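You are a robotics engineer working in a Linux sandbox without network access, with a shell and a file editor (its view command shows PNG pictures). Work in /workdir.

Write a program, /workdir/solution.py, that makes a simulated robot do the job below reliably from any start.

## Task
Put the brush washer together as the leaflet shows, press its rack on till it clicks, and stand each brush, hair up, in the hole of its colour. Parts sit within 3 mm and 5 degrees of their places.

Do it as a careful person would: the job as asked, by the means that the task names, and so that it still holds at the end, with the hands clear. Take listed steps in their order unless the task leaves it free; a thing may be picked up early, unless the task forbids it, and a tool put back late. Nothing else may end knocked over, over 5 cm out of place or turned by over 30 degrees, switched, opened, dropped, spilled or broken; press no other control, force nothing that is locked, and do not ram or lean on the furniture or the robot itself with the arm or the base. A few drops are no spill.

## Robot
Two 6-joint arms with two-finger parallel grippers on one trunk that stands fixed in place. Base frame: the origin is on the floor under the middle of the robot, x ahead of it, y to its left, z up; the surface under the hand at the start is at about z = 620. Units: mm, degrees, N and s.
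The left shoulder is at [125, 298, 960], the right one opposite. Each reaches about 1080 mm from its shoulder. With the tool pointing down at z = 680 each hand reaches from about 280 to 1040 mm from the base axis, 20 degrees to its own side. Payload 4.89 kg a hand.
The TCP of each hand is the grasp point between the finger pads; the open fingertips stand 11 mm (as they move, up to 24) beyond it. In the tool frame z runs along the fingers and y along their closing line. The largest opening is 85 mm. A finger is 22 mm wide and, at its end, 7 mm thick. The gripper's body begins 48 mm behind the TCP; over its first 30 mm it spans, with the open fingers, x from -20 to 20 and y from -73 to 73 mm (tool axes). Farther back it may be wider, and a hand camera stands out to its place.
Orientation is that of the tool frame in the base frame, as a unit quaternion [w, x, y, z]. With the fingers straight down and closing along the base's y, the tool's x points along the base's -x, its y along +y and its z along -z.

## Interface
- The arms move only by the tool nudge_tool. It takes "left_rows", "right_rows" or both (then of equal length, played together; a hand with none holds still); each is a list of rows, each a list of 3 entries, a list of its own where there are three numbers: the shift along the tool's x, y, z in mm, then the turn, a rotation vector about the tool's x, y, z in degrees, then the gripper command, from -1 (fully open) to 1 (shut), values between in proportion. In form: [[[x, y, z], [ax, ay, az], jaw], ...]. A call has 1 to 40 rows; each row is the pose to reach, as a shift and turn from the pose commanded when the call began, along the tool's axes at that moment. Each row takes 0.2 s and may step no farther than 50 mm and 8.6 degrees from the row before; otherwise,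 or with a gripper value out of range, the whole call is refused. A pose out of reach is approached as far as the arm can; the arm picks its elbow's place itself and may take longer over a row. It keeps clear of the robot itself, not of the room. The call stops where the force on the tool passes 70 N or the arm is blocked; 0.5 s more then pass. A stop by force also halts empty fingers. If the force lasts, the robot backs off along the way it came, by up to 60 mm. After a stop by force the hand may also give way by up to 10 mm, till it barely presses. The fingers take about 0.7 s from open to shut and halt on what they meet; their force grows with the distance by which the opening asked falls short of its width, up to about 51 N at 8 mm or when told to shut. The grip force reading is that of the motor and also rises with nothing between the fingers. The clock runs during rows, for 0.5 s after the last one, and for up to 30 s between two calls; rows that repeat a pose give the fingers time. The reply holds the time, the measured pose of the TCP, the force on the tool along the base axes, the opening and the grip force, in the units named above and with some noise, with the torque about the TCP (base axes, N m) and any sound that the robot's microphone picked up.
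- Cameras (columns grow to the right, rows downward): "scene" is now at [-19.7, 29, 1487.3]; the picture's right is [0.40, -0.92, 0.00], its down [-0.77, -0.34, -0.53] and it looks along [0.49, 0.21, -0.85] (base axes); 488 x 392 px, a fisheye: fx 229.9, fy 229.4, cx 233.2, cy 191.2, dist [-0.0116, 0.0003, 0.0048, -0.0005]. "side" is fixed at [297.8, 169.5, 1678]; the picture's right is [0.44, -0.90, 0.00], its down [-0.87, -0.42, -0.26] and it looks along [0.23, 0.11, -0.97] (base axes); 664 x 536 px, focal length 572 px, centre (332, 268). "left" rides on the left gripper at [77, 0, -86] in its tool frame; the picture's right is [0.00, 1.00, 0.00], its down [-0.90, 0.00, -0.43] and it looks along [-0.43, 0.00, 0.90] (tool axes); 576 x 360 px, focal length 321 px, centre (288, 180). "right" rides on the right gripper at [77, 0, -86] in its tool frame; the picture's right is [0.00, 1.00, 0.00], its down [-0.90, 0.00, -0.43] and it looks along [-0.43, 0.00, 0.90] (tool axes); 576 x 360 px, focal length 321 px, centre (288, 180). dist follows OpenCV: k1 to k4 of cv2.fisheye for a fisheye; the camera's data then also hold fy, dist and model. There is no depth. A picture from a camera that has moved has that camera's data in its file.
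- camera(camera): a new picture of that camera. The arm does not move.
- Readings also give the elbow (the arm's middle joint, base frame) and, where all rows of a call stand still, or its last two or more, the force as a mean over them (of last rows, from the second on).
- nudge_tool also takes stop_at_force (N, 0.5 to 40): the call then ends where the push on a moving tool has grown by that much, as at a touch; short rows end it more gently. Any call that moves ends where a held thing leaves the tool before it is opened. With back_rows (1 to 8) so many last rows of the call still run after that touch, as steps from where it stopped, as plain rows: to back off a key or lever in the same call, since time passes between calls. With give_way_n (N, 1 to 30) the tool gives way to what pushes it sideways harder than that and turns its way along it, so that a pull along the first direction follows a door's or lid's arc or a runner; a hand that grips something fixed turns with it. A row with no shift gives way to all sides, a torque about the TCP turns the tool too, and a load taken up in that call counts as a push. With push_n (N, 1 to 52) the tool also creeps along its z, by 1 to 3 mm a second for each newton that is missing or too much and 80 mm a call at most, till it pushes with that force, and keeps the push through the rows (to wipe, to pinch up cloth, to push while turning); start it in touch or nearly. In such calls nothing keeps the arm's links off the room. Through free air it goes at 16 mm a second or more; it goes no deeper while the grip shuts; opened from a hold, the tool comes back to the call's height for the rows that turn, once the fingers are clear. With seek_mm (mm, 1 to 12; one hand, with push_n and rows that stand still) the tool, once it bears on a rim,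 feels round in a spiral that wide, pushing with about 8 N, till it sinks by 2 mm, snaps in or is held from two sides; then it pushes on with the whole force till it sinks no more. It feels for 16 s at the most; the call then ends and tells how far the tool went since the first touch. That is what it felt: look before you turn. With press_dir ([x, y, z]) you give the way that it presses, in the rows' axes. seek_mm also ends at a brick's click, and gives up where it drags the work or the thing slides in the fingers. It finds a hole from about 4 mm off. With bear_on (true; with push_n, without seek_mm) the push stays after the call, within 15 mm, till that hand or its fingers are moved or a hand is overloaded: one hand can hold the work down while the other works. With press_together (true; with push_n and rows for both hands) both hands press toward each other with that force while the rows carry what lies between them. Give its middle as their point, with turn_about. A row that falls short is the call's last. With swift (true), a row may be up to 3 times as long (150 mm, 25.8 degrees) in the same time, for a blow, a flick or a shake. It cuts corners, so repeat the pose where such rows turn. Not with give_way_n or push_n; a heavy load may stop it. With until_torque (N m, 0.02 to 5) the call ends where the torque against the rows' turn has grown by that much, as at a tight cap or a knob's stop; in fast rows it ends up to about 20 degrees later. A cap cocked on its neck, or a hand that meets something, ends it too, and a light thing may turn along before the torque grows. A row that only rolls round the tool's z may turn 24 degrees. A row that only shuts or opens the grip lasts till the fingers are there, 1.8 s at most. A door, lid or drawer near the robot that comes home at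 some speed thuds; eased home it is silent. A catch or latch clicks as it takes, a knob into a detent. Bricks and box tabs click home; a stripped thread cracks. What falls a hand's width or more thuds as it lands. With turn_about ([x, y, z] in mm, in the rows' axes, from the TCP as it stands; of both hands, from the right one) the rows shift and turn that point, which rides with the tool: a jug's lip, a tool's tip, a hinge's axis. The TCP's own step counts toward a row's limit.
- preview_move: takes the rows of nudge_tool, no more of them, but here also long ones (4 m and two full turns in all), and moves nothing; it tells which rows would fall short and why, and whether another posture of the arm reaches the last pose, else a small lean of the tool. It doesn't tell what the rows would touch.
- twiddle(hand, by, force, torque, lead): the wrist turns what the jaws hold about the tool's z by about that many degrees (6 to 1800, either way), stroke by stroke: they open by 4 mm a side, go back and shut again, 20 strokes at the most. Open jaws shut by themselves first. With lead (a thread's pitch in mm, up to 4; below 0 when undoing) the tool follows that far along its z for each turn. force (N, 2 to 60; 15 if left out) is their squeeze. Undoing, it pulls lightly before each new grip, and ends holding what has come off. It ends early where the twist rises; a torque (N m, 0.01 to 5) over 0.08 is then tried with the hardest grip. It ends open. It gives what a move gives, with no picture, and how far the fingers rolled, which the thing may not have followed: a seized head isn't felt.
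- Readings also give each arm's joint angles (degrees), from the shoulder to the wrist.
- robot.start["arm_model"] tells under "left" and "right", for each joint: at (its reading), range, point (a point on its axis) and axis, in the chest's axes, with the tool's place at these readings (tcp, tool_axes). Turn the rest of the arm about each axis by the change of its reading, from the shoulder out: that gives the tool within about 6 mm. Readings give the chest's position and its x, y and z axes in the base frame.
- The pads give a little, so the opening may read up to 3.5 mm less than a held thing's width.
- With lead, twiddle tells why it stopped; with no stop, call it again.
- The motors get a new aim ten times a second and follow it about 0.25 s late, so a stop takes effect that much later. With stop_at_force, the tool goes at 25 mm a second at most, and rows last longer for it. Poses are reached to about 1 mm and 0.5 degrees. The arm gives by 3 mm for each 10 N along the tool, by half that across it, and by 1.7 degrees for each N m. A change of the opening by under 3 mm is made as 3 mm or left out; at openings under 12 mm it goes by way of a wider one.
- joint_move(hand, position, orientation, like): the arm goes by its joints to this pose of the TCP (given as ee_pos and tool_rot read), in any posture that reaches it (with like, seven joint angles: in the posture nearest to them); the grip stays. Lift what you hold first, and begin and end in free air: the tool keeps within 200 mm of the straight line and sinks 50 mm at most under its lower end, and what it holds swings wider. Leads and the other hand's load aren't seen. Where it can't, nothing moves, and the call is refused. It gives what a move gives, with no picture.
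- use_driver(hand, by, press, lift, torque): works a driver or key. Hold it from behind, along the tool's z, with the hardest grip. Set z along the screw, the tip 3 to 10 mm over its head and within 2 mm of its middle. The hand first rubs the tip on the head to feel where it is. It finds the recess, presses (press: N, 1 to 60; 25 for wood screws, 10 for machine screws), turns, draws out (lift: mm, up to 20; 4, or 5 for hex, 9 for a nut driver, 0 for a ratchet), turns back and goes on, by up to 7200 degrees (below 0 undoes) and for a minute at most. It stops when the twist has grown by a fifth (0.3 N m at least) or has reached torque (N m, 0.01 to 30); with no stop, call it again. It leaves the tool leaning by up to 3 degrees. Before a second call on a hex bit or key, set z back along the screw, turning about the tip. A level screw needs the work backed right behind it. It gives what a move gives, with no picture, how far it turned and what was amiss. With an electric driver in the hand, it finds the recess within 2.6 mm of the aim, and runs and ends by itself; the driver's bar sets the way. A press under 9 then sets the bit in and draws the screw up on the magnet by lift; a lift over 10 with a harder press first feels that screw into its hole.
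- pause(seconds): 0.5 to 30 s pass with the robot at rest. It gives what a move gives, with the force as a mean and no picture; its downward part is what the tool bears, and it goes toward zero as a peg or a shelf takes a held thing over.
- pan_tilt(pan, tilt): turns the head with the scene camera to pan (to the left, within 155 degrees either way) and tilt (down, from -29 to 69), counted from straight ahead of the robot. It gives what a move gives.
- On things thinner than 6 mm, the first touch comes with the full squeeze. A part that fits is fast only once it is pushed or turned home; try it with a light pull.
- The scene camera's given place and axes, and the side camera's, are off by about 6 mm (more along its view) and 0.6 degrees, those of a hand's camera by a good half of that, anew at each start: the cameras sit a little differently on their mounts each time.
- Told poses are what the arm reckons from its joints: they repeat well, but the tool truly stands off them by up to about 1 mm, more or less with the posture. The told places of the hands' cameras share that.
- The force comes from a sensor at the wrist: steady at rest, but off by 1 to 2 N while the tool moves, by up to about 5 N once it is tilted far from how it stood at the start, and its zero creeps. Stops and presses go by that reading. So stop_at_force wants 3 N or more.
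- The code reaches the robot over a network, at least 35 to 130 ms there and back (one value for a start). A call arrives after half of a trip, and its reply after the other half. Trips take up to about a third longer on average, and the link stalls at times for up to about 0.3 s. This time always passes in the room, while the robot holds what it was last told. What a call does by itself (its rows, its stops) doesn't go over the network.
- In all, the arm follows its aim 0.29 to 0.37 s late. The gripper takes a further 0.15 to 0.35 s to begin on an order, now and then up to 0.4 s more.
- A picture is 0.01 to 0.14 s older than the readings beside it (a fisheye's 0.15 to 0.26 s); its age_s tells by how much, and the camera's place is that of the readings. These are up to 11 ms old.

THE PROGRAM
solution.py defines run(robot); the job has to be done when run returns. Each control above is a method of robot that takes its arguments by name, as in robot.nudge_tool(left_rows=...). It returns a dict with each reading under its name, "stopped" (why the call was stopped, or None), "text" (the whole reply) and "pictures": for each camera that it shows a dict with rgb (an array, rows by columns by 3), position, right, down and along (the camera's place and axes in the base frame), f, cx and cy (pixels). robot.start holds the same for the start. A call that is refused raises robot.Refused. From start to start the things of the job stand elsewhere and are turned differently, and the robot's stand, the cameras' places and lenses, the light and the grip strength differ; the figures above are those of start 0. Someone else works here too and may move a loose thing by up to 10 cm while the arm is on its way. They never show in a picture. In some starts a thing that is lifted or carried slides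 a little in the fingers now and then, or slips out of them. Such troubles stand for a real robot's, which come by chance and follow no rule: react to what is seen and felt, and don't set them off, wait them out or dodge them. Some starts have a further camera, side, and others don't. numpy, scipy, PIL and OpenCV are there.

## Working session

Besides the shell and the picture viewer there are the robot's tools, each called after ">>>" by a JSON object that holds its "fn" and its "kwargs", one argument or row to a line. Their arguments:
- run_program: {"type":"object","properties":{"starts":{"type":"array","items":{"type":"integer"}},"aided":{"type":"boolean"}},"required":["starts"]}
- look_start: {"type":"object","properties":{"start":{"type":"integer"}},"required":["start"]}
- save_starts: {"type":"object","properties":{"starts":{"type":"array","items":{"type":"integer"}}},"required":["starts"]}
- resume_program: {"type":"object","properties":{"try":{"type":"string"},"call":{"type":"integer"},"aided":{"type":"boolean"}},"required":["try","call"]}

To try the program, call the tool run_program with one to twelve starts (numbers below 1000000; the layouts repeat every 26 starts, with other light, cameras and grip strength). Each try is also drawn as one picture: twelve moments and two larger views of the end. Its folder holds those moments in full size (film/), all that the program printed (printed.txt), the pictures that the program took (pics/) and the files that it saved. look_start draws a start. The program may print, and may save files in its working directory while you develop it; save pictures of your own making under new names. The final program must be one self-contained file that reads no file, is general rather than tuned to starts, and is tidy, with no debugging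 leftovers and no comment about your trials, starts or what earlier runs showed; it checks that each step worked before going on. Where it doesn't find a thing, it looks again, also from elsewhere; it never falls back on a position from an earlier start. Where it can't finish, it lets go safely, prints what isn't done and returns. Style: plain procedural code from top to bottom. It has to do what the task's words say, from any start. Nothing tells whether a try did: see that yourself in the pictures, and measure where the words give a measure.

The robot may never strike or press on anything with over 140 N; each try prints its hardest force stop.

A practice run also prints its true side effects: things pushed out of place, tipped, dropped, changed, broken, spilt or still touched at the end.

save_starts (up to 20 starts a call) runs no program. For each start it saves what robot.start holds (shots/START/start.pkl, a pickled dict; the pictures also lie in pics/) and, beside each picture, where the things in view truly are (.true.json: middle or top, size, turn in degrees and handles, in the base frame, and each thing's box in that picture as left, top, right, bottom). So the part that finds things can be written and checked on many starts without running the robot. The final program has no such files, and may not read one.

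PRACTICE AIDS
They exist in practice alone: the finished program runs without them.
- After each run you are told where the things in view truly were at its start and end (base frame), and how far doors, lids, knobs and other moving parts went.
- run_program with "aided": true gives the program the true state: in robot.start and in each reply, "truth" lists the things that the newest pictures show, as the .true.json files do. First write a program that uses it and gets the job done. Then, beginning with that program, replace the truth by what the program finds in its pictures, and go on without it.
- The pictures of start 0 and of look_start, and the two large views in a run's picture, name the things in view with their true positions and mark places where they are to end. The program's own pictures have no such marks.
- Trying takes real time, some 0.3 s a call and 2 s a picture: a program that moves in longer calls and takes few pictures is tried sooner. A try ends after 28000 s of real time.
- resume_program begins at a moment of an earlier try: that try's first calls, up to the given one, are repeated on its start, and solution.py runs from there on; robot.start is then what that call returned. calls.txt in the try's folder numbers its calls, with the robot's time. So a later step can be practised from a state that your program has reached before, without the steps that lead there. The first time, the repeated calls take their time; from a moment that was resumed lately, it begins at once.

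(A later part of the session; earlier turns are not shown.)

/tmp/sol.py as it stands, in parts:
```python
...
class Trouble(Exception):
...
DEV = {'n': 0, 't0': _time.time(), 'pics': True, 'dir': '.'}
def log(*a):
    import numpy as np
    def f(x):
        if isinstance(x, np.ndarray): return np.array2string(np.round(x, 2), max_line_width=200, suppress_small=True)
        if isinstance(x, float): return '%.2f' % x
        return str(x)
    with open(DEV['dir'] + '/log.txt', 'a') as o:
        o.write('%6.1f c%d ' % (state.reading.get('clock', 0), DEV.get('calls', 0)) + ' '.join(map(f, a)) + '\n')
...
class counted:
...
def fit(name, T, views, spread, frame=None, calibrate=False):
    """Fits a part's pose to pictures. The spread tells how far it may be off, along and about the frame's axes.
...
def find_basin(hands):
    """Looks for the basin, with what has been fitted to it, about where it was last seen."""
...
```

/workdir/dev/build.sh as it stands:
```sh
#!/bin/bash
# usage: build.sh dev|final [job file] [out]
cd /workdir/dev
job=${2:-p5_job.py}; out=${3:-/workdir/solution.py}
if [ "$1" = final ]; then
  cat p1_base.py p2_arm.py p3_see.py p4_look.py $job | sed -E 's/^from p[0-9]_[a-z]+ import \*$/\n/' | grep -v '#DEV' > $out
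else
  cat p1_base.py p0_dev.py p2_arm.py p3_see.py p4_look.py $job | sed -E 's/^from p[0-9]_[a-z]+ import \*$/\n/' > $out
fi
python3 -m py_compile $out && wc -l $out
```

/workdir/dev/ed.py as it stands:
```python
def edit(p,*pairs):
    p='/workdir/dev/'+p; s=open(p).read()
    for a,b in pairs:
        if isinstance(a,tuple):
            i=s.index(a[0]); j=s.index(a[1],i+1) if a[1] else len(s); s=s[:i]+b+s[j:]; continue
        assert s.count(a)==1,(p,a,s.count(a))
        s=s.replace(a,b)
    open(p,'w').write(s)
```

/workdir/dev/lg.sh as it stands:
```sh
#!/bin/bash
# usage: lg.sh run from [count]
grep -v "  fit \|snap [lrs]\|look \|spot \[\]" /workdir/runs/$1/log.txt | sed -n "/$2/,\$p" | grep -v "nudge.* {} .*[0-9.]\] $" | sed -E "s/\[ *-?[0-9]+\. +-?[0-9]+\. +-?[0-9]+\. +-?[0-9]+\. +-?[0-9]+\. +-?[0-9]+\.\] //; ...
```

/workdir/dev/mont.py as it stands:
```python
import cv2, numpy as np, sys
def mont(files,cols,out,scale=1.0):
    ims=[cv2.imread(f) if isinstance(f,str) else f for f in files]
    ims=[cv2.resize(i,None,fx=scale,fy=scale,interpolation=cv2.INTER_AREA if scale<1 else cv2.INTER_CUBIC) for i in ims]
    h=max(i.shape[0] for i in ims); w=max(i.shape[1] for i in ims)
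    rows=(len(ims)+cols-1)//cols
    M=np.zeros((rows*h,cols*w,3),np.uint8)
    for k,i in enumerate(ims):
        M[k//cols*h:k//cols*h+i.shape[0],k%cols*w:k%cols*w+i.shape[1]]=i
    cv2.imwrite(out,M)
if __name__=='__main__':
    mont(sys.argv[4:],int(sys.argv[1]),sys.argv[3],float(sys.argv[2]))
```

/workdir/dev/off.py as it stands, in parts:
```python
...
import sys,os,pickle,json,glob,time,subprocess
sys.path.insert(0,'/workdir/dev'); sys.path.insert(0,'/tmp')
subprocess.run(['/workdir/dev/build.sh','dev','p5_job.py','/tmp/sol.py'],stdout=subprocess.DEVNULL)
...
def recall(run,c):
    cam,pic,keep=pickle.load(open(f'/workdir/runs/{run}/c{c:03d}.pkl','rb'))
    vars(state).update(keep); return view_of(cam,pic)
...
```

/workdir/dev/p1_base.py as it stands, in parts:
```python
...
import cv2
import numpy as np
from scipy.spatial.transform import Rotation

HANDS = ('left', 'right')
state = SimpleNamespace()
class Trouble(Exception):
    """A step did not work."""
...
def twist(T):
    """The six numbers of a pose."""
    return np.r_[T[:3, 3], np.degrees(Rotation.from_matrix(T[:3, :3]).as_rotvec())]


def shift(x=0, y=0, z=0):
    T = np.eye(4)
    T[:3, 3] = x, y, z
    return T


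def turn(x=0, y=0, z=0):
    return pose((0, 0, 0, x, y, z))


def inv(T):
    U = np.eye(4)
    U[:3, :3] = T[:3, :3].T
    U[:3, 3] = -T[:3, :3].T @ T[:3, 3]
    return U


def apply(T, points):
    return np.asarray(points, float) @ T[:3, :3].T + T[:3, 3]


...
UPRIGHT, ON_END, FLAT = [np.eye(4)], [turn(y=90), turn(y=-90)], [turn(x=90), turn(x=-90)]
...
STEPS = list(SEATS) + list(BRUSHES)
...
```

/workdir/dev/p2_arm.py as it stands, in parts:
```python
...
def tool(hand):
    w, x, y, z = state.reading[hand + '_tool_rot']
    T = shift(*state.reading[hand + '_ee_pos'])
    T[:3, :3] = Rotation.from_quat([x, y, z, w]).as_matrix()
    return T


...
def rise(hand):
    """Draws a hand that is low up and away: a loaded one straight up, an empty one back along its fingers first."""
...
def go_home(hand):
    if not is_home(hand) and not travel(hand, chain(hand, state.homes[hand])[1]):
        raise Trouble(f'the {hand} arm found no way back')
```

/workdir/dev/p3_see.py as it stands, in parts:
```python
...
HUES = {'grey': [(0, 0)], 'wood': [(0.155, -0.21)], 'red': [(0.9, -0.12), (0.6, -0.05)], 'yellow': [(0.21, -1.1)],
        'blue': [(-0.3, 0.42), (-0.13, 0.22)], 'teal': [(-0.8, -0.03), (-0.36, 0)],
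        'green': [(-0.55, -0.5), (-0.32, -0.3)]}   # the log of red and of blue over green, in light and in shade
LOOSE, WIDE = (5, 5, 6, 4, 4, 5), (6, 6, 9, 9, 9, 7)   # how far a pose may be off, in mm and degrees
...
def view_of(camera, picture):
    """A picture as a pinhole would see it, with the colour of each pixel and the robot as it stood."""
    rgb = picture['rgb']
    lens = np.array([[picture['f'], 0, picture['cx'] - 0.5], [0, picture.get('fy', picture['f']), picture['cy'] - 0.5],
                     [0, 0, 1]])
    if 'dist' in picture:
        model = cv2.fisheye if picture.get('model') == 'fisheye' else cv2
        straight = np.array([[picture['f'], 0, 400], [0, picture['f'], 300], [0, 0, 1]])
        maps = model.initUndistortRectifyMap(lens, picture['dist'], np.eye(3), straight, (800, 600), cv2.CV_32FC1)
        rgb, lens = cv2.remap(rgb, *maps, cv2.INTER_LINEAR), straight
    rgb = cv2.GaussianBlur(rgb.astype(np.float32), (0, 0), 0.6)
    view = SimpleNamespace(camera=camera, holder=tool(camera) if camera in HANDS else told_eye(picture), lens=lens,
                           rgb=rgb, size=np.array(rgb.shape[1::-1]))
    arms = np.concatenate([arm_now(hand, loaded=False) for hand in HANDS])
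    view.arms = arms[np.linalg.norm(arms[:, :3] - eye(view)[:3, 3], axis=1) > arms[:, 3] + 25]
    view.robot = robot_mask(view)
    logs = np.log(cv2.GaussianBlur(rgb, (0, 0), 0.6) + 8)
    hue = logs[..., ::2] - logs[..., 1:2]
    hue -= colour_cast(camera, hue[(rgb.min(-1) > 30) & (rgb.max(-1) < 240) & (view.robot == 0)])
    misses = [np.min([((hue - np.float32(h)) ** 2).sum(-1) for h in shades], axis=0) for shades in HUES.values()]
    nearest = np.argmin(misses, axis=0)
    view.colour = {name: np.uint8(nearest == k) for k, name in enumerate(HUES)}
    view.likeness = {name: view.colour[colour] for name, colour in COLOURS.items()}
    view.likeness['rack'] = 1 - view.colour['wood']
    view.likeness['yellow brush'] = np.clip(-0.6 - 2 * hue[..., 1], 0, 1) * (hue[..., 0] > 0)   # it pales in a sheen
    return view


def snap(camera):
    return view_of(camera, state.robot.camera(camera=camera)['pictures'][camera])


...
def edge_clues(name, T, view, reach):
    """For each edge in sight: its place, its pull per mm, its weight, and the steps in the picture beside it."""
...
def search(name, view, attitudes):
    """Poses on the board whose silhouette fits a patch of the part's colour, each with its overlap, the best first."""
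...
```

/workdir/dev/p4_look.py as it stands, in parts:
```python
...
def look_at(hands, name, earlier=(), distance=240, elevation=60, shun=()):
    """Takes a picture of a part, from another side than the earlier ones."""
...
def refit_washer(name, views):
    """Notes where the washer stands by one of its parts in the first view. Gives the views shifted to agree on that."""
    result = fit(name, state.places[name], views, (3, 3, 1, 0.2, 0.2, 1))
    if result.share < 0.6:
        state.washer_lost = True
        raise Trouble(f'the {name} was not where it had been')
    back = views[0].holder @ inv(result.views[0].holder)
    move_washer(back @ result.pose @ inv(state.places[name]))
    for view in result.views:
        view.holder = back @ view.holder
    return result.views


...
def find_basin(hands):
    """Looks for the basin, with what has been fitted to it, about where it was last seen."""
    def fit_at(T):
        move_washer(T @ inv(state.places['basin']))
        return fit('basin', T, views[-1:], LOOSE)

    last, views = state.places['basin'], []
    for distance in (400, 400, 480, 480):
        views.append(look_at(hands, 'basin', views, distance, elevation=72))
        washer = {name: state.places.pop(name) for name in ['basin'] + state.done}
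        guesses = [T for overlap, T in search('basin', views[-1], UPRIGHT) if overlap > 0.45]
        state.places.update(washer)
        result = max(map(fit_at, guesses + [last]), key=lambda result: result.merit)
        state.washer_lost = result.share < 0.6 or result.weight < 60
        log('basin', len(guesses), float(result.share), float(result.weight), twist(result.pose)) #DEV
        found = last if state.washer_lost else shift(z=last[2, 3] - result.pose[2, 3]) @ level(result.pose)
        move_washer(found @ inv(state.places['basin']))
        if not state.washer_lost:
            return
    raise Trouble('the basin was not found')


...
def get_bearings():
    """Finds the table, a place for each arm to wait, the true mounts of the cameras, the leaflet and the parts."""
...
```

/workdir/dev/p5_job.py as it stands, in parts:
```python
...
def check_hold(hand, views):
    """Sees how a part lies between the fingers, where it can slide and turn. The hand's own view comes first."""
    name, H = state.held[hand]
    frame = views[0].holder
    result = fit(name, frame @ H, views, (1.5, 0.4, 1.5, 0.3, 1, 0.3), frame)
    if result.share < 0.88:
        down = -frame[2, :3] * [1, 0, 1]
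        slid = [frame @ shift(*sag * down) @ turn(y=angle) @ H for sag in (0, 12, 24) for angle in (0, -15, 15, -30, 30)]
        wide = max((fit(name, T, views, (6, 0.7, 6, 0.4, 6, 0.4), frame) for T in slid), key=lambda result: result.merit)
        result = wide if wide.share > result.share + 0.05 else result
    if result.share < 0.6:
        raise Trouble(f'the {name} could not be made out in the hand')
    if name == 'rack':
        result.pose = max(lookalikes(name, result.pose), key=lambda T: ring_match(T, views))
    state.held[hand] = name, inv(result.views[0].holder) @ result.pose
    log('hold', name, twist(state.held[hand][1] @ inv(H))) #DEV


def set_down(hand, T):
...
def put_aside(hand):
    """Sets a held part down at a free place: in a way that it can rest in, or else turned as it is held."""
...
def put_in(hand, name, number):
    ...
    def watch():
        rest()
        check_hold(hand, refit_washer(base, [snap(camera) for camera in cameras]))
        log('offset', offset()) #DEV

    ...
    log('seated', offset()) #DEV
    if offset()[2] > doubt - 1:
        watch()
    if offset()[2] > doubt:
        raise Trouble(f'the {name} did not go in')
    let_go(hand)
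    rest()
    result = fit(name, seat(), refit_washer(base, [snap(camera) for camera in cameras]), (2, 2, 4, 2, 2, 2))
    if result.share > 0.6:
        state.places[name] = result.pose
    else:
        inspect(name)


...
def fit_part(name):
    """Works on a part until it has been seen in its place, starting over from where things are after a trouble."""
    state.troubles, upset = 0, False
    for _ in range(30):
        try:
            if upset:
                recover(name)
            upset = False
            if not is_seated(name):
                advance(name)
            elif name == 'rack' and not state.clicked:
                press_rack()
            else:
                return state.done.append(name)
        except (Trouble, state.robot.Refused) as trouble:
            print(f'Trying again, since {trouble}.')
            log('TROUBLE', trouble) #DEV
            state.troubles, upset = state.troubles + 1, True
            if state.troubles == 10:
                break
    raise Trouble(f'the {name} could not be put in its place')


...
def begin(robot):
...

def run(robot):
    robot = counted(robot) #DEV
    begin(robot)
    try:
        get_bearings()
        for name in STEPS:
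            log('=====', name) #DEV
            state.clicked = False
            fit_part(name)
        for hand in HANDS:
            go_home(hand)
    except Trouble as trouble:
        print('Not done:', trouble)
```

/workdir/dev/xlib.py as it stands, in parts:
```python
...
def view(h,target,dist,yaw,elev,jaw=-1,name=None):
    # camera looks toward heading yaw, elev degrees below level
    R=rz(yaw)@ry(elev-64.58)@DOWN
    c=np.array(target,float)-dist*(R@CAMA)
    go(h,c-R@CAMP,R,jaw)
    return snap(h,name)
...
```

```bash
cd /workdir; cat > /tmp/a.py <<'EOF'
import sys; sys.path.insert(0,'/workdir/dev')
from off import *
v=recall('017_start16',286); r=fit('rack',state.places['rack'],[v],(1.5,1.5,1,.5,.5,.7))
pl,pull,w,off,st=edge_clues('rack',r.pose,v,2)
loc=apply(inv(r.pose),pl)
for a,b,c,d in zip(loc,w,off,st): print(a.round().astype(int),'%.1f'%b,c.round(1),d.round(2),end=' || ')
EOF
python3 /tmp/a.py | fold -w 250 | head -24
```

```text
[-30 -17  62] 0.4 [-0.2  2.1] [1.   0.14] || [-20 -17  62] 0.4 [-0.1  2.1] [1.   0.12] || [-10 -17  62] 0.4 [-0.1 -2.1] [1.  0.7] || [  0 -17  62] 0.4 [-0.2  2. ] [1.   0.18] || [ 10 -17  62] 0.4 [-0.1  2.1] [0.99 0.06] || [ 20 -17  62] 0.4 [-0.2 -1.
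7] [0.98 0.  ] || [ 30 -17  62] 0.4 [-0.2 -2.1] [0.92 0.59] || [ 40 -17  62] 0.5 [-0.4  1.3] [0.71 0.13] || [ 50 -17  62] 0.5 [ 0.1 -1.7] [0.78 0.  ] || [ 60 -17  62] 0.6 [-0.1 -1.7] [0.64 0.  ] || [ 70 -17  62] 0.8 [ 0.  -2.3] [0.88 0.  ] || [-10  1
7  62] 0.4 [-0. -2.] [0.14 0.02] || [ 0 17 62] 0.4 [-0.  -2.3] [0.14 0.  ] || [10 17 62] 0.4 [ 0.1 -1.7] [0.15 0.09] || [20 17 62] 0.4 [ 0.1 -2. ] [0.15 0.06] || [30 17 62] 0.4 [ 0.1 -2. ] [0.15 0.11] || [40 17 62] 0.4 [ 0.2 -1.7] [0.15 0.  ] || [50 
17 62] 0.5 [ 0.1 -1.9] [0.15 0.09] || [60 17 62] 0.5 [ 0.2 -1.9] [0.15 0.06] || [70 17 62] 0.7 [ 0.1 -2. ] [0.76 0.04] || [-75 -13  62] 0.8 [ 0.5 -1.7] [0.15 0.13] || [-75  -4  62] 0.8 [0.3 1.4] [0.15 0.15] || [-75   4  62] 0.8 [0.3 1.5] [0.15 0.15] 
|| [-75  13  62] 0.8 [ 0.5 -1.9] [0.15 0.09] || [ 75 -13  62] 1.0 [ 0.4 -2. ] [1.   0.59] || [75 -4 62] 1.0 [ 0.4 -2. ] [1.   0.72] || [75  4 62] 1.0 [ 0.4 -2. ] [1.  0.8] || [75 13 62] 1.0 [ 0.3 -2.1] [1.   0.69] || [ 75 -17  22] 1.0 [-0.2 -1.7] [1.
 0.] || [ 75 -17  31] 1.0 [ 0.1 -1.7] [0.99 0.  ] || [ 75 -17  40] 1.0 [-0.1 -2.1] [1.   0.79] || [ 75 -17  49] 1.0 [-0.  -1.7] [0.99 0.  ] || [ 75 -17  58] 1.0 [ 0.  -1.7] [0.99 0.  ] || [75 17 22] 1.0 [ 0.1 -1.7] [0.99 0.  ] || [75 17 31] 1.0 [ 0.1
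 -1.7] [0.97 0.  ] || [75 17 40] 1.0 [ 0.1 -1.7] [0.87 0.  ] || [75 17 49] 1.0 [-0.1 -1.7] [0.81 0.  ] || [75 17 58] 1.0 [ 0.  -1.7] [0.88 0.  ] || [-40   4  62] 0.8 [-0.1 -1.9] [0.02 0.02] || [-45  10  62] 0.5 [-0. -2.] [0.02 0.02] || [-59  10  62] 
0.5 [-0.1  1.8] [0.02 0.02] || [-64   4  62] 0.8 [-2.   1.2] [0.09 0.09] || [-64  -4  62] 0.8 [ 1.2 -2. ] [0.09 0.09] || [-59 -10  62] 0.5 [ 1.8 -0.1] [0.02 0.02] || [-45 -10  62] 0.5 [ 0.1 -2.1] [0.02 0.02] || [-40  -4  62] 0.8 [-0.  -1.9] [0.03 0.0
2] || [12  4 62] 1.0 [-2.1 -0.5] [0.02 0.02] || [ 7 10 62] 0.7 [-0.2 -1.7] [0.02 0.  ] || [-7 10 62] 0.7 [ 0.3 -2.3] [0.02 0.  ] || [-12   4  62] 1.0 [ 0.3 -0.9] [0.02 0.02] || [-12  -4  62] 1.0 [ 0.4 -2.3] [0.03 0.  ] || [ -7 -10  62] 0.7 [ 0.2 -2.3
] [0.02 0.  ] || [  0 -12  62] 0.4 [ 0.2 -2.3] [0.03 0.  ] || [  7 -10  62] 0.6 [ 1.8 -0.2] [0.09 0.07] || [12 -4 62] 1.0 [-0.4 -2.2] [0.02 0.02] || [64  4 62] 1.0 [-0.9  1.5] [0.13 0.08] || [59 10 62] 1.0 [-0.8 -1.7] [0.02 0.  ] || [52 12 62] 0.4 [ 
0.4 -2.3] [0.02 0.  ] || [45 10 62] 1.0 [ 0.7 -1.4] [0.03 0.01] || [40  4 62] 1.0 [-2.2  0.6] [0.12 0.06] || [40 -4 62] 1.0 [-2.2  0.6] [0.14 0.11] || [ 45 -10  62] 1.0 [ 0.7 -1.7] [0.15 0.  ] || [ 52 -12  62] 0.4 [ 0.9 -1.3] [0.17 0.02] || [ 59 -10 
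 62] 0.9 [-0.6 -1.7] [0.2 0. ] || [64 -4 62] 1.0 [-0.8  1.5] [0.15 0.11] || 
```

```bash
cd /workdir; python3 - <<'EOF'
import sys; sys.path.insert(0,'/workdir/dev')
from ed import edit
edit('p3_see.py',
("""    view.likeness['rack'] = 1 - view.colour['wood']
""","""    warmth = hue @ HUES['wood'][0] / np.sum(np.square(HUES['wood']))
    grey = np.maximum(1 - view.colour['wood'], np.clip(3.4 - 4 * warmth, 0, 1))   # in the shade it takes on wood's hue
    view.likeness.update(rack=grey, basin=grey, comb=grey * (view.colour['grey'] | view.colour['wood']))
"""))
EOF
cat > /tmp/a.py <<'EOF'
import sys; sys.path.insert(0,'/workdir/dev')
from off import *
DEV['pics']=False
v=recall('017_start16',286); r=fit('rack',state.places['rack'],[v],(1.5,1.5,1,.5,.5,.7)); print(r.share)
ims=[cv2.rotate(np.uint8(255*np.dstack([v.likeness['rack']]*3)),1)]
for d in ((8,0,0),(0,8,0),(15,15,0),(30,0,0),(0,40,0),(60,60,0)): print(d,'%.2f'%fit('rack',shift(*d)@state.places['rack'],[v],(1.5,1.5,1,.5,.5,.7)).share,end=' ')
for r,c in (('017_start1',238),('017_start0',325),('017_start7',365)):
    c=min((int(f[-7:-4]) for f in glob.glob(f'/workdir/runs/{r}/c*.pkl')),key=lambda k:abs(k-c))
    v=recall(r,c); ims.append(cv2.rotate(np.uint8(255*np.dstack([v.likeness['rack']]*3)),1))
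mont(ims,2,'/tmp/a.png',.7)
# washer search
for r,cs in (('017_start7',(490,504,508)),('017_start0',(345,349,353,357)),('017_start1',(497,501,505,509))):
  for c in cs:
    c=min((int(f[-7:-4]) for f in glob.glob(f'/workdir/runs/{r}/c*.pkl')),key=lambda k:abs(k-c))
    v=recall(r,c); sol.look_at=lambda *a,**k:v
    try: find_basin(HANDS)
    except Trouble: pass
    print(r,c,open('/tmp/off/log.txt').read().strip().split('\n')[-1])
EOF
python3 /tmp/a.py
```

```text
0.8157076417445268
(8, 0, 0) 0.52 (0, 8, 0) 0.36 (15, 15, 0) 0.12 (30, 0, 0) 0.20 (0, 40, 0) 0.11 (60, 60, 0) 0.13 017_start7 490 1347.7 c0 basin 3 0.96 121.52 [790.83 -20.09 629.15   0.03  -0.38 -63.54]
017_start7 504 1389.4 c0 basin 3 0.96 121.62 [791.26 -20.22 629.7    0.05  -0.5  -63.52]
017_start7 508 1399.7 c0 basin 3 0.98 124.15 [790.87 -19.89 629.66   0.04   0.51 -63.7 ]
017_start0 346  956.7 c0 basin 3 0.98 122.06 [614.21 195.86 627.2   -0.09  -0.39   5.66]
017_start0 350  970.3 c0 basin 3 0.60 114.54 [622.94 191.51 628.15  -6.94   2.82   4.8 ]
017_start0 353  978.6 c0 basin 3 0.77 128.34 [ 554.92  190.01  627.11    0.25    0.04 -174.35]
017_start0 357  990.6 c0 basin 3 0.92 110.08 [ 555.54  190.92  627.38    0.58    0.7  -174.31]
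017_start1 498 1396.5 c0 basin 3 0.99 108.00 [617.54  -0.78 630.11  -0.25  -0.32  -0.35]
017_start1 501 1404.6 c0 basin 3 0.84 72.87 [556.52  -0.57 622.47   2.58  -3.15  89.57]
017_start1 506 1422.0 c0 basin 2 0.65 103.20 [638.15   0.15 632.07   2.18   2.96  -1.48]
017_start1 509 1427.1 c0 basin 3 0.94 88.02 [557.68   0.28 630.03  -0.    -0.08 179.55]
```

View /tmp/a.png

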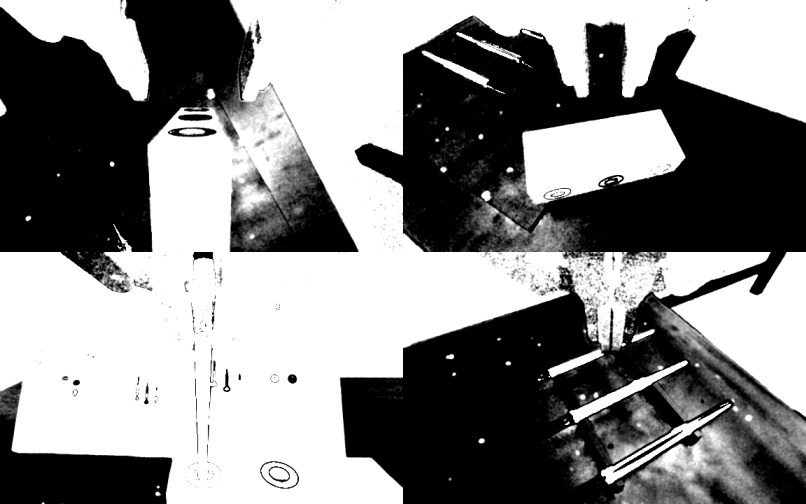

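```bash
cd /workdir; python3 - <<'EOF'
import sys; sys.path.insert(0,'/workdir/dev')
from ed import edit
edit('p4_look.py',
("""        return fit('basin', T, views[-1:], LOOSE)
""","""        return fit('basin', T, views[-1:], (12, 12, 4, 1, 1, 4))
"""),
("""        guesses = [T for overlap, T in search('basin', views[-1], UPRIGHT) if overlap > 0.45]
        state.places.update(washer)
        result = max(map(fit_at, guesses + [last]), key=lambda result: result.merit)
        state.washer_lost = result.share < 0.6 or result.weight < 60
""","""        guesses = [shift(*T[:2, 3] - last[:2, 3]) @ last @ turn(z=yaw) @ shift(x=back)
                   for overlap, T in search('basin', views[-1], UPRIGHT) if overlap > 0.45
                   for yaw in (0, (twist(inv(last) @ T)[5] + 90) % 180 - 90) for back in (0, -20)]
        state.places.update(washer)
        result = fit_at(max(map(fit_at, guesses + [last]), key=lambda result: result.merit).pose)
        state.washer_lost = result.share < 0.78 or result.weight < 60
"""))
EOF
cat > /tmp/a.py <<'EOF'
import sys; sys.path.insert(0,'/workdir/dev')
from off import *
DEV['pics']=False
for r,cs in (('017_start7',(490,494,497,504,508,512)),('017_start0',(345,349,353,357)),('017_start1',(497,501,505,509,3)),('017_start16',(3,)),('017_start7',(3,)),('017_start0',(3,)),('015_start3',(3,))):
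  for c in cs:
    c=min((int(f[-7:-4]) for f in glob.glob(f'/workdir/runs/{r}/c*.pkl')),key=lambda k:abs(k-c))
    v=recall(r,c); sol.look_at=lambda *a,**k:v; t0=time.time()
    try: find_basin(HANDS)
    except Trouble: pass
    print(r,c,open('/tmp/off/log.txt').read().strip().split('\n')[-1],'%.0fs'%(time.time()-t0))
EOF
python3 /tmp/a.py
```

```text
017_start7 490 1347.7 c0 basin 12 0.85 77.58 [791.74 -20.36 630.71  -0.13  -1.55 -63.3 ] 2s
017_start7 493 1355.8 c0 basin 16 0.85 58.70 [791.44 -19.88 629.27   0.1    0.17 -63.72] 8s
017_start7 497 1368.4 c0 basin 12 0.81 70.34 [790.45 -20.05 628.71   0.45   0.54 -63.75] 3s
017_start7 504 1389.4 c0 basin 12 0.84 76.23 [792.32 -20.27 631.23   0.26  -1.69 -63.27] 2s
017_start7 508 1399.7 c0 basin 12 0.78 80.66 [790.93 -19.7  629.58   0.46   0.48 -63.7 ] 2s
017_start7 512 1411.5 c0 basin 12 0.77 72.58 [790.48 -20.91 627.07   1.13   1.91 -63.66] 9s
017_start0 346  956.7 c0 basin 12 0.98 132.48 [614.14 195.82 627.08  -0.1   -0.32   5.65] 3s
017_start0 350  970.3 c0 basin 12 0.96 112.86 [614.16 196.46 627.3   -0.07  -0.15   5.63] 2s
017_start0 353  978.6 c0 basin 12 0.93 120.78 [613.67 195.67 627.32  -0.16  -0.01   5.72] 3s
017_start0 357  990.6 c0 basin 12 0.84 186.97 [614.2  196.77 627.48   0.44  -0.16   5.7 ] 8s
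017_start1 498 1396.5 c0 basin 12 0.82 171.77 [616.84   0.4  637.87  -0.24  -0.49  -0.57] 2s
017_start1 501 1404.6 c0 basin 12 0.80 141.05 [625.02  -0.07 619.27  -0.95  -5.05  -0.29] 4s
017_start1 506 1422.0 c0 basin 8 0.79 165.61 [613.6    1.09 636.88  -0.26   0.21  -0.18] 1s
017_start1 509 1427.1 c0 basin 12 0.79 181.07 [614.41   1.53 638.26  -0.09  -0.03  -0.22] 5s
017_start1 3    4.3 c0 basin 44 0.97 196.48 [639.85  -1.53 634.11   0.21  -0.45  -0.  ] 5s
017_start16 3    8.6 c0 basin 24 0.97 178.58 [411.39 484.54 625.42  -0.15   0.46  44.78] 3s
017_start7 3    4.6 c0 basin 28 0.95 194.52 [743.93 100.05 626.14   0.1   -0.15   0.11] 3s
017_start0 3    4.1 c0 basin 28 0.96 186.07 [637.85 200.21 628.89   0.13   0.03  -0.21] 3s
015_start3 3    4.4 c0 basin 24 0.97 172.74 [ 582.48 -104.84  624.36   -0.07    0.26   -0.48] 2s/tmp/sol.py:1116: RuntimeWarning: overflow encountered in matmul
  state.places[name] = change @ state.places[name]
/tmp/sol.py:744: RuntimeWarning: invalid value encountered in matmul
  steps = (rays @ T[:3, :3] + 1e-9)[:, None, None]
/tmp/sol.py:58: RuntimeWarning: invalid value encountered in matmul
  return np.asarray(points, float) @ T[:3, :3].T + T[:3, 3]
/tmp/sol.py:745: RuntimeWarning: invalid value encountered in divide
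  reach = (boxes + [[0.03], [-0.03]] - apply(inv(T), points)[:, None, None]) / steps
/tmp/sol.py:58: RuntimeWarning: invalid value encountered in add
  return np.asarray(points, float) @ T[:3, :3].T + T[:3, 3]
/tmp/sol.py:53: RuntimeWarning: invalid value encountered in matmul
  U[:3, 3] = -T[:3, :3].T @ T[:3, 3]
/tmp/sol.py:1150: RuntimeWarning: invalid value encountered in matmul
  move_washer(T @ inv(state.places['basin']))
/tmp/sol.py:1116: RuntimeWarning: invalid value encountered in matmul
  state.places[name] = change @ state.places[name]
/tmp/sol.py:53: RuntimeWarning: overflow encountered in matmul
  U[:3, 3] = -T[:3, :3].T @ T[:3, 3]
```

```bash
cd /workdir; python3 - <<'EOF'
import sys; sys.path.insert(0,'/workdir/dev')
from ed import edit
edit('p1_base.py',(('def inv(T):','def apply('),''),("import numpy as np\n","import numpy as np\nfrom numpy.linalg import inv\n"))
EOF
sed -i 's/    v=recall(r,c); sol.look_at/    v=recall(r,c); B=state.places["basin"][:3,:3]; print("%.0e"%abs(B@B.T-np.eye(3)).max(),end=" "); sol.look_at/' /tmp/a.py; python3 /tmp/a.py
```

```text
1e-03 017_start7 490 1347.7 c0 basin 12 0.96 121.54 [790.84 -20.13 628.97   0.03  -0.36 -63.53] 3s
1e-03 017_start7 493 1355.8 c0 basin 16 0.92 93.49 [791.74 -19.79 628.51   0.25  -0.14 -63.71] 2s
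1e-03 017_start7 497 1368.4 c0 basin 12 0.96 92.84 [790.45 -20.63 628.62   0.03   0.28 -63.74] 2s
1e-03 017_start7 504 1389.4 c0 basin 12 0.96 121.65 [791.29 -20.28 629.52   0.03  -0.5  -63.5 ] 2s
1e-03 017_start7 508 1399.7 c0 basin 12 0.98 120.89 [790.98 -19.86 629.49   0.1    0.51 -63.69] 2s
1e-03 017_start7 512 1411.5 c0 basin 12 0.96 91.45 [789.7  -20.75 629.28  -0.13   0.44 -63.65] 3s
2e-06 017_start0 346  956.7 c0 basin 12 0.98 131.11 [614.13 195.83 627.09  -0.11  -0.31   5.65] 2s
2e-06 017_start0 350  970.3 c0 basin 12 0.96 118.15 [614.16 196.46 627.27  -0.08  -0.16   5.63] 2s
2e-06 017_start0 353  978.6 c0 basin 12 0.93 120.38 [613.66 195.68 627.31  -0.15  -0.01   5.73] 3s
2e-06 017_start0 357  990.6 c0 basin 12 0.85 139.37 [614.24 196.62 627.97   2.39  -0.09   5.55] 2s
1e-01 017_start1 498 1396.5 c0 basin 12 0.93 126.69 [616.79   0.42 637.84  -0.25  -0.42  -0.5 ] 3s
1e-01 017_start1 501 1404.6 c0 basin 12 0.79 97.47 [562.11  -3.51 630.45   0.77   0.07  89.7 ] 2s
1e-01 017_start1 506 1422.0 c0 basin 8 0.87 121.86 [618.03   1.52 638.03   0.16  -0.19  -0.31] 3s
1e-01 017_start1 509 1427.1 c0 basin 12 0.84 129.66 [613.96   1.36 637.52  -0.18   0.12  -0.26] 2s
1e-16 017_start1 3    4.3 c0 basin 44 0.97 196.48 [639.85  -1.53 634.11   0.21  -0.45  -0.  ] 5s
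1e-16 017_start16 3    8.6 c0 basin 24 0.97 178.58 [411.39 484.54 625.42  -0.15   0.46  44.78] 4s
6e-18 017_start7 3    4.6 c0 basin 28 0.95 194.52 [743.93 100.05 626.14   0.1   -0.15   0.11] 3s
5e-19 017_start0 3    4.1 c0 basin 28 0.96 186.07 [637.85 200.21 628.89   0.13   0.03  -0.21] 3s
1e-16 015_start3 3    4.4 c0 basin 24 0.97 172.74 [ 582.48 -104.84  624.36   -0.07    0.26   -0.48] 3s
```

```bash
cd /workdir; python3 - <<'EOF'
import sys; sys.path.insert(0,'/workdir/dev')
from ed import edit
edit('p5_job.py',
('''    """Sees how a part lies between the fingers, where it can slide and turn. The hand's own view comes first."""
''','''    """Sees how a part lies between the fingers, where it can slide and turn. The hand's own view comes first.

    False if the part could not be made out.
    """
'''),
("""    if result.share < 0.6:
        raise Trouble(f'the {name} could not be made out in the hand')
""","""    log('hold?', name, float(result.share), float(result.weight)) #DEV
    if result.share < 0.6:
        return False
"""),
("""    log('hold', name, twist(state.held[hand][1] @ inv(H))) #DEV
""","""    log('hold', name, twist(state.held[hand][1] @ inv(H))) #DEV
    return True
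"""),
("""        check_hold(hand, refit_washer(base, [snap(camera) for camera in cameras]))
""","""        if not check_hold(hand, refit_washer(base, [snap(camera) for camera in cameras])):
            raise Trouble(f'the {name} could not be made out in the hand')
"""),
("""    if result.share > 0.6:
        state.places[name] = result.pose
    else:
""","""    log('left', name, float(result.share), float(result.weight)) #DEV
    if result.share > 0.6:
        state.places[name] = result.pose
    else:
"""),
("""    state.troubles, upset = 0, False
""","""    state.troubles, state.clicked, upset = 0, False, False
"""),
(("def run(robot):",None),'''def look_over():
    """Looks at the finished washer from several sides. Gives the parts that none of the looks shows in their places."""
    unseen, views = list(STEPS), []
    while unseen and len(views) < 4:
        views.append(look_at(HANDS, 'basin', views, distance=380, elevation=58))
        view = refit_washer('basin', views[-1:])
        fits = {name: fit(name, state.places[name], view, (1.5,) * 6) for name in unseen}
        log('over', [(name[:3], round(float(r.share), 2), round(r.weight)) for name, r in fits.items()]) #DEV
        unseen = [name for name in unseen if fits[name].share < 0.6 or fits[name].weight < 4]
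    return unseen


def clear_hands():
    """Sets down what is still held and takes both hands away from the work."""
    for hand in sorted(HANDS, key=lambda hand: bool(state.held[hand])) * 2:
        try:
            state.aim[hand] = tool(hand)
            rise(hand)
            if state.held[hand]:
                put_aside(hand)
            go_home(hand)
        except (Trouble, state.robot.Refused) as trouble:
            print(f'While clearing the hands, {trouble}.')


def run(robot):
    robot = counted(robot) #DEV
    begin(robot)
    try:
        get_bearings()
        for name in STEPS:
            log('=====', name) #DEV
            fit_part(name)
        left = look_over()
    except (Trouble, robot.Refused) as trouble:
        print(f'Stopping, since {trouble}.')
        left = [name for name in STEPS if name not in state.done]
    clear_hands()
    print('Not in place: ' + ', '.join(left) + '.' if left else 'The washer is assembled and the brushes stand in it.')
'''))
edit('p4_look.py',("""    if result.share < 0.6:
        state.washer_lost = True""","""    log('washer', name, float(result.share), float(result.weight)) #DEV
    if result.share < 0.6:
        state.washer_lost = True"""))
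EOF
dev/build.sh dev
```

```text
1762 /workdir/solution.py
```

>>> {"fn": "run_program", "kwargs": {
  "starts": [0,1,7,16]
}}

```text
start 0: the program ran to its end; ended at 1075 s after 432 calls; force stops 0; side effects: none; picture: runs/018_start0/film.png
truly, at the start (base frame, mm): long divider middle [718.0, 440.0, 672.0], turned 180.0 degrees; short divider middle [633.0, 440.0, 672.0], turned -90.0 degrees; scrub plate middle [646.0, 608.0, 670.0], turned -171.0 degrees; wiper comb middle [497.0, 377.0, 644.0], turned 179.0 degrees; flat wash brush middle [605.0, -71.0, 649.0], turned -90.0 degrees; stippling brush middle [605.0, -9.0, 649.0], turned -90.0 degrees; pointed brush middle [605.0, -131.0, 649.0], turned -90.0 degrees; brush rack middle [808.0, -92.0, 646.0], turned 12.0 degrees; brush basin middle [638.0, 200.0, 664.0], turned -90.0 degrees; washer parts board middle [638.0, 200.0, 635.0], turned -90.0 degrees
truly, at the end (base frame, mm): long divider middle [608.0, 196.0, 674.0], turned -90.0 degrees; short divider middle [608.0, 147.0, 674.0], turned 90.0 degrees; scrub plate middle [607.0, 253.0, 675.0], turned -90.0 degrees; wiper comb middle [609.0, 244.0, 702.0], turned 90.0 degrees; flat wash brush middle [720.0, 250.0, 740.0], turned -79.0 degrees; stippling brush middle [720.0, 198.0, 740.0], turned -102.0 degrees; pointed brush middle [720.0, 147.0, 740.0], turned -79.0 degrees; brush rack middle [721.0, 198.0, 667.0], turned -90.0 degrees
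truly, parts that move: top plan chest drawer slides from 0 (shut) to 613 (open) mm: 0 at the start, 0 to 0 on the way, 0 at the end; second plan chest drawer slides from 0 (shut) to 613 (open) mm: 0 at the start, 0 to 0 on the way, 0 at the end; third plan chest drawer slides from 0 (shut) to 613 (open) mm: 0 at the start, 0 to 0 on the way, 0 at the end
Trying again, since the short divider did not go in.
The washer is assembled and the brushes stand in it.

start 1: the program ran to its end; ended at 1281 s after 457 calls; force stops 0; side effects: none; picture: runs/018_start1/film.png
truly, at the start (base frame, mm): long divider middle [718.0, 240.0, 672.0], turned 180.0 degrees; short divider middle [633.0, 240.0, 672.0], turned -90.0 degrees; scrub plate middle [663.0, 375.0, 670.0], turned -90.0 degrees; wiper comb middle [481.0, 226.0, 644.0], turned -27.0 degrees; flat wash brush middle [605.0, -271.0, 649.0], turned -90.0 degrees; stippling brush middle [605.0, -209.0, 649.0], turned -90.0 degrees; pointed brush middle [605.0, -331.0, 649.0], turned -90.0 degrees; brush rack middle [825.0, -344.0, 644.0], turned 46.0 degrees; brush washer leaflet middle [939.0, 49.0, 753.0], turned -89.0 degrees; brush basin middle [638.0, 0.0, 664.0], turned -90.0 degrees; washer parts board middle [638.0, 0.0, 635.0], turned -90.0 degrees
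truly, at the end (base frame, mm): long divider middle [608.0, -3.0, 674.0], turned -90.0 degrees; short divider middle [608.0, -52.0, 674.0], turned 90.0 degrees; scrub plate middle [607.0, 54.0, 675.0], turned -90.0 degrees; wiper comb middle [609.0, 45.0, 702.0], turned -90.0 degrees; flat wash brush middle [720.0, 51.0, 740.0], turned -79.0 degrees; stippling brush middle [720.0, -1.0, 740.0], turned -102.0 degrees; pointed brush middle [720.0, -53.0, 740.0], turned -79.0 degrees; brush rack middle [721.0, -1.0, 667.0], turned -90.0 degrees
truly, parts that move: top plan chest drawer slides from 0 (shut) to 613 (open) mm: 0 at the start, 0 to 0 on the way, 0 at the end; second plan chest drawer slides from 0 (shut) to 613 (open) mm: 0 at the start, 0 to 0 on the way, 0 at the end; third plan chest drawer slides from 0 (shut) to 613 (open) mm: 0 at the start, 0 to 0 on the way, 0 at the end
The washer is assembled and the brushes stand in it.

start 7: the program ran to its end; ended at 1177 s after 443 calls; force stops 0; side effects: none; picture: runs/018_start7/film.png
truly, at the start (base frame, mm): long divider middle [818.0, 340.0, 672.0], turned 180.0 degrees; short divider middle [733.0, 340.0, 672.0], turned -90.0 degrees; scrub plate middle [798.0, 518.0, 670.0], turned 6.0 degrees; wiper comb middle [618.0, 326.0, 644.0], turned -120.0 degrees; flat wash brush middle [705.0, -171.0, 649.0], turned -90.0 degrees; stippling brush middle [705.0, -109.0, 649.0], turned -90.0 degrees; pointed brush middle [705.0, -231.0, 649.0], turned -90.0 degrees; brush rack middle [940.0, -212.0, 643.0], turned 141.0 degrees; brush basin middle [738.0, 100.0, 664.0], turned -90.0 degrees; washer parts board middle [738.0, 100.0, 635.0], turned -90.0 degrees
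truly, at the end (base frame, mm): long divider middle [709.0, 97.0, 674.0], turned -90.0 degrees; short divider middle [709.0, 48.0, 674.0], turned -90.0 degrees; scrub plate middle [709.0, 153.0, 675.0], turned -90.0 degrees; wiper comb middle [709.0, 144.0, 702.0], turned -90.0 degrees; flat wash brush middle [821.0, 151.0, 740.0], turned -79.0 degrees; stippling brush middle [821.0, 96.0, 740.0], turned -101.0 degrees; pointed brush middle [820.0, 46.0, 740.0], turned -79.0 degrees; brush rack middle [822.0, 99.0, 667.0], turned -90.0 degrees
truly, parts that move: top plan chest drawer slides from 0 (shut) to 613 (open) mm: 0 at the start, 0 to 0 on the way, 0 at the end; second plan chest drawer slides from 0 (shut) to 613 (open) mm: 0 at the start, 0 to 0 on the way, 0 at the end; third plan chest drawer slides from 0 (shut) to 613 (open) mm: 0 at the start, 0 to 0 on the way, 0 at the end
The washer is assembled and the brushes stand in it.

start 16: the program ran to its end; ended at 1553 s after 530 calls; force stops 0; side effects: none; picture: runs/018_start16/film.png
truly, at the start (base frame, mm): long divider middle [301.0, 714.0, 672.0], turned -135.0 degrees; short divider middle [241.0, 653.0, 672.0], turned -45.0 degrees; scrub plate middle [167.0, 770.0, 670.0], turned -45.0 degrees; wiper comb middle [78.0, 785.0, 640.0], turned 132.0 degrees; flat wash brush middle [583.0, 273.0, 649.0], turned -45.0 degrees; stippling brush middle [540.0, 317.0, 649.0], turned -45.0 degrees; pointed brush middle [626.0, 231.0, 649.0], turned -45.0 degrees; brush rack middle [755.0, 254.0, 646.0], turned 22.0 degrees
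truly, at the end (base frame, mm): long divider middle [397.0, 465.0, 674.0], turned -45.0 degrees; short divider middle [432.0, 431.0, 674.0], turned 135.0 degrees; scrub plate middle [356.0, 505.0, 675.0], turned -45.0 degrees; wiper comb middle [364.0, 499.0, 702.0], turned 135.0 degrees; flat wash brush middle [438.0, 588.0, 740.0], turned 146.0 degrees; stippling brush middle [475.0, 552.0, 739.0], turned 123.0 degrees; pointed brush middle [511.0, 509.0, 740.0], turned 146.0 degrees; brush rack middle [475.0, 547.0, 667.0], turned -45.0 degrees; dryer switch middle [565.0, -733.0, 798.0], slid to 0.0 (shut 0.0, open 12.0); hair dryer middle [548.0, -773.0, 778.0], turned -135.0 degrees
truly, parts that move: top plan chest drawer slides from 0 (shut) to 613 (open) mm: 0 at the start, 0 to 0 on the way, 0 at the end; second plan chest drawer slides from 0 (shut) to 613 (open) mm: 0 at the start, 0 to 0 on the way, 0 at the end; third plan chest drawer slides from 0 (shut) to 613 (open) mm: 0 at the start, 0 to 0 on the way, 0 at the end; dryer switch slides from 0 (shut) to 12 (open) mm: 0 at the start, 0 to 0 on the way, 0 at the end
Trying again, since the scrub plate slipped out of the fingers.
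Trying again, since the comb was not gripped.
Trying again, since the comb was not gripped.
The washer is assembled and the brushes stand in it.
```

```bash
cd /workdir; cp -r dev /workdir/old/dev018; dev/lg.sh 018_start0 "===== short" 44 200 | grep -v "^[0-9. ]*c[0-9]* nudge.*[0-9] $"; echo; dev/lg.sh 018_start16 "===== comb" 40 200
```

```text
 208.2 c75 ===== short divider
 208.2 c75 seated? short divider [289.87 -25.37 -5.41 -0.49 0.34 -0.06]
 221.9 c80 inspect short divider 1 0.94 [ -5.15 240.51 3.52 -0.17 -0.26 90.25]
 232.1 c83 inspect short divider 2 0.92 [ -5.45 240.57 3.38 -0.01 0.02 90.09]
 232.1 c83 seated? short divider [291.69 -24.07 -1.55 0.1 -0.09 -0.02]
 232.1 c83 pick short divider left 1.21 [ -0. 0. 53.39 0. 180. 0. ] 22
 247.4 c90 arrived [-0.35 -0.21 0.24 0.19 0.02 -0.09]
 252.0 c92 goal short divider 0 0.78 1
 274.9 c100 washer basin 0.95 294.94
 274.9 c100 hold? short divider 0.97 39.37
 274.9 c100 hold short divider [ 1.6 0.15 1.32 0.01 -0.87 0.03]
 274.9 c100 offset [ -0.88 -0.86 103.77 -0.16 -1.08 -0.16]
 279.2 c105 washer basin 0.95 278.98
 279.2 c105 hold? short divider 0.98 37.84
 279.2 c105 hold short divider [ 0.24 -0. 1.4 -0.01 -0.45 0. ]
 279.2 c105 offset [-0.13 -0.08 69.42 -0.13 -0.4 -0.17]
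 280.9 c106 offset [ 0.37 -0.98 68.12 -0.13 -0.4 -0.17]
 287.3 c108 down [-0.16 -0.12 3.72 -0.29 -0.24 -0.16]
 289.0 c109 nudge left 12 F6 off 8.60 0.20 [-0.1 0.5 2.3] 4.00 stopped in row 6
 289.0 c109 seated [-0.29 0.52 3.83 -0.05 0. -0.25]
 290.0 c112 washer basin 0.97 203.82
 290.0 c112 hold? short divider 0.94 22.66
 290.0 c112 hold short divider [ 0.26 0.03 -0.55 0.03 -0.18 0.11]
 290.0 c112 offset [-1. 0.63 4.41 -0.2 -0.28 -0.39]
 290.0 c112 TROUBLE the short divider did not go in
 294.8 c113 goal short divider 0 0.80 1
 312.8 c121 washer basin 0.94 293.03
 312.8 c121 hold? short divider 0.98 43.11
 312.8 c121 hold short divider [-1.32 -0.03 2.24 -0.05 0.89 -0.09]
 312.8 c121 offset [ 0.85 0.27 102.86 0.32 0.94 0.33]
 317.3 c126 washer basin 0.94 281.34
 317.3 c126 hold? short divider 0.95 40.75
 317.3 c126 hold short divider [-0.67 -0.02 1.01 0.01 0.57 0.02]
 317.3 c126 offset [ 0.14 0.44 70.08 0.08 0.77 0.3 ]

 550.6 c204 ===== comb
 550.6 c204 seated? comb [ 1.25 404.84 -62.64 1.64 -0.64 -1.61]
 572.0 c209 inspect comb 1 0.87 [-25.58 462.89 1.32 -0.47 142.04 109.3 ]
 593.8 c213 inspect comb 2 0.93 [-26.2 463.01 2.79 0.25 142.97 108.83]
 593.8 c213 seated? comb [ -1.42 -418.6 -56.1 105.38 -0.03 -0.08]
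 593.8 c213 pick comb left 23.82 [ 7.57 23.13 15. -41.77 -100.84 100.84] 48
 628.1 c220 nudge left 10 F6 off 17.00 0.30 [ 0.1 -2.9 0.7] 48.30 left hand out of reach, approached as far as the arm can: row 7 (row 7: the arm would meet the robot's body; short by 3.0 mm and 0.0 d
 629.9 c221 nudge left 38 F4 off 26.30 0.30 [ 0.4 -2.8 0.8] 48.30 left hand out of reach, approached as far as the arm can: row 5 (row 5: the arm would meet the robot's body; short by 3.0 mm and 0.0 d
 629.9 c221 arrived [ -0.44 0.04 -21.05 -0.04 0.29 -0.07]
 631.2 c222 TROUBLE the comb was not gripped
 633.2 c223 nudge left 6 F25 off 0.60 0.00 [ 0.8 -2.8 1.4] 48.30 
 633.2 c223 seated? comb [ -1.42 -418.6 -56.1 105.38 -0.03 -0.08]
 647.5 c228 inspect comb 1 0.97 [ -26.09 463.16 2.97 -0.2 -144.34 -107.49]
 656.9 c231 inspect comb 2 0.96 [-26.07 463.15 3.18 0.14 144.2 107.72]
 656.9 c231 seated? comb [ -1.54 -418.75 -55.71 106.42 0.05 0.28]
 656.9 c231 pick comb left 24.81 [ 25.57 23.13 15. 84.92 -35.18 -35.18] 39
 702.4 c239 nudge left 10 F6 off 12.70 0.20 [ 0.1 -2.9 1. ] 39.10 left hand out of reach, approached as far as the arm can: row 8 (row 8: the arm would meet the robot's body; short by 3.0 mm and 0.0 d
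 704.2 c240 nudge left 30 F4 off 20.10 0.20 [ 0.5 -2.7 1.4] 39.10 left hand out of reach, approached as far as the arm can: row 5 (row 5: the arm would meet the robot's body; short by 3.0 mm and 0.0 d
 704.2 c240 arrived [ 0.53 0.47 -16.16 0.17 0.05 0.08]
 705.5 c241 TROUBLE the comb was not gripped
 707.3 c242 nudge left 5 F25 off 0.50 0.10 [ 0.9 -3.1 0.3] 39.10 
 707.3 c242 seated? comb [ -1.54 -418.75 -55.71 106.42 0.05 0.28]
 723.5 c247 inspect comb 1 0.97 [-25.96 462.9 3.14 0.22 142.79 109.58]
 733.7 c250 inspect comb 2 0.97 [-26.03 462.84 3.12 0.2 142.41 109.99]
 733.7 c250 seated? comb [ -1.59 -418.44 -55.76 104.57 -0. 0.22]
 733.7 c250 pick comb left 23.07 [-21.86 24.03 15. 86.76 28.19 28.19] 48
 772.0 c257 nudge left 10 F6 off 0.40 0.30 [-2. 1.3 0.9] 47.90 
 773.9 c258 nudge left 6 F4 off 0.40 0.20 [-1.7 1.5 0.7] 47.90 
 773.9 c258 arrived [ 0.27 -0.14 -0.2 0.07 -0.11 -0.07]
 778.9 c260 nudge left 11 F30 off 0.40 0.10 [-2.2 1.3 0.3] 30.00 
 778.9 c260 goal comb 1 8.49 [ 25. 415. 82.9 69.28 69.28 -69.28]
 797.1 c264 hold? comb 0.95 61.14
 797.1 c264 hold comb [-0.06 0.03 0.05 -0.13 0.07 0.18]
 800.5 c266 nudge left 7 F5 off 0.40 0.20 [-2.7 0.6 1.4] 30.00 
 803.1 c267 nudge left 25 F4 off 12.80 0.20 [-2.5 0.7 2.1] 30.00 stopped in row 10
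 803.1 c267 stood [-0.93 -0.34 -0.07 0.02 -0.06 -0.24]
 807.9 c270 seated? comb [ -52.73 -370.87 24.78 -69.63 68.9 69.19]
 816.6 c274 inspect comb 1 0.95 [ 23.64 415.62 83.31 67.59 70.27 -67.66]
 826.8 c277 inspect comb 2 0.95 [ 24.35 415.65 83.35 68.61 69.74 -68.55]
 826.8 c277 seated? comb [ 52.35 371.38 24.3 68.41 70. -68.42]
```

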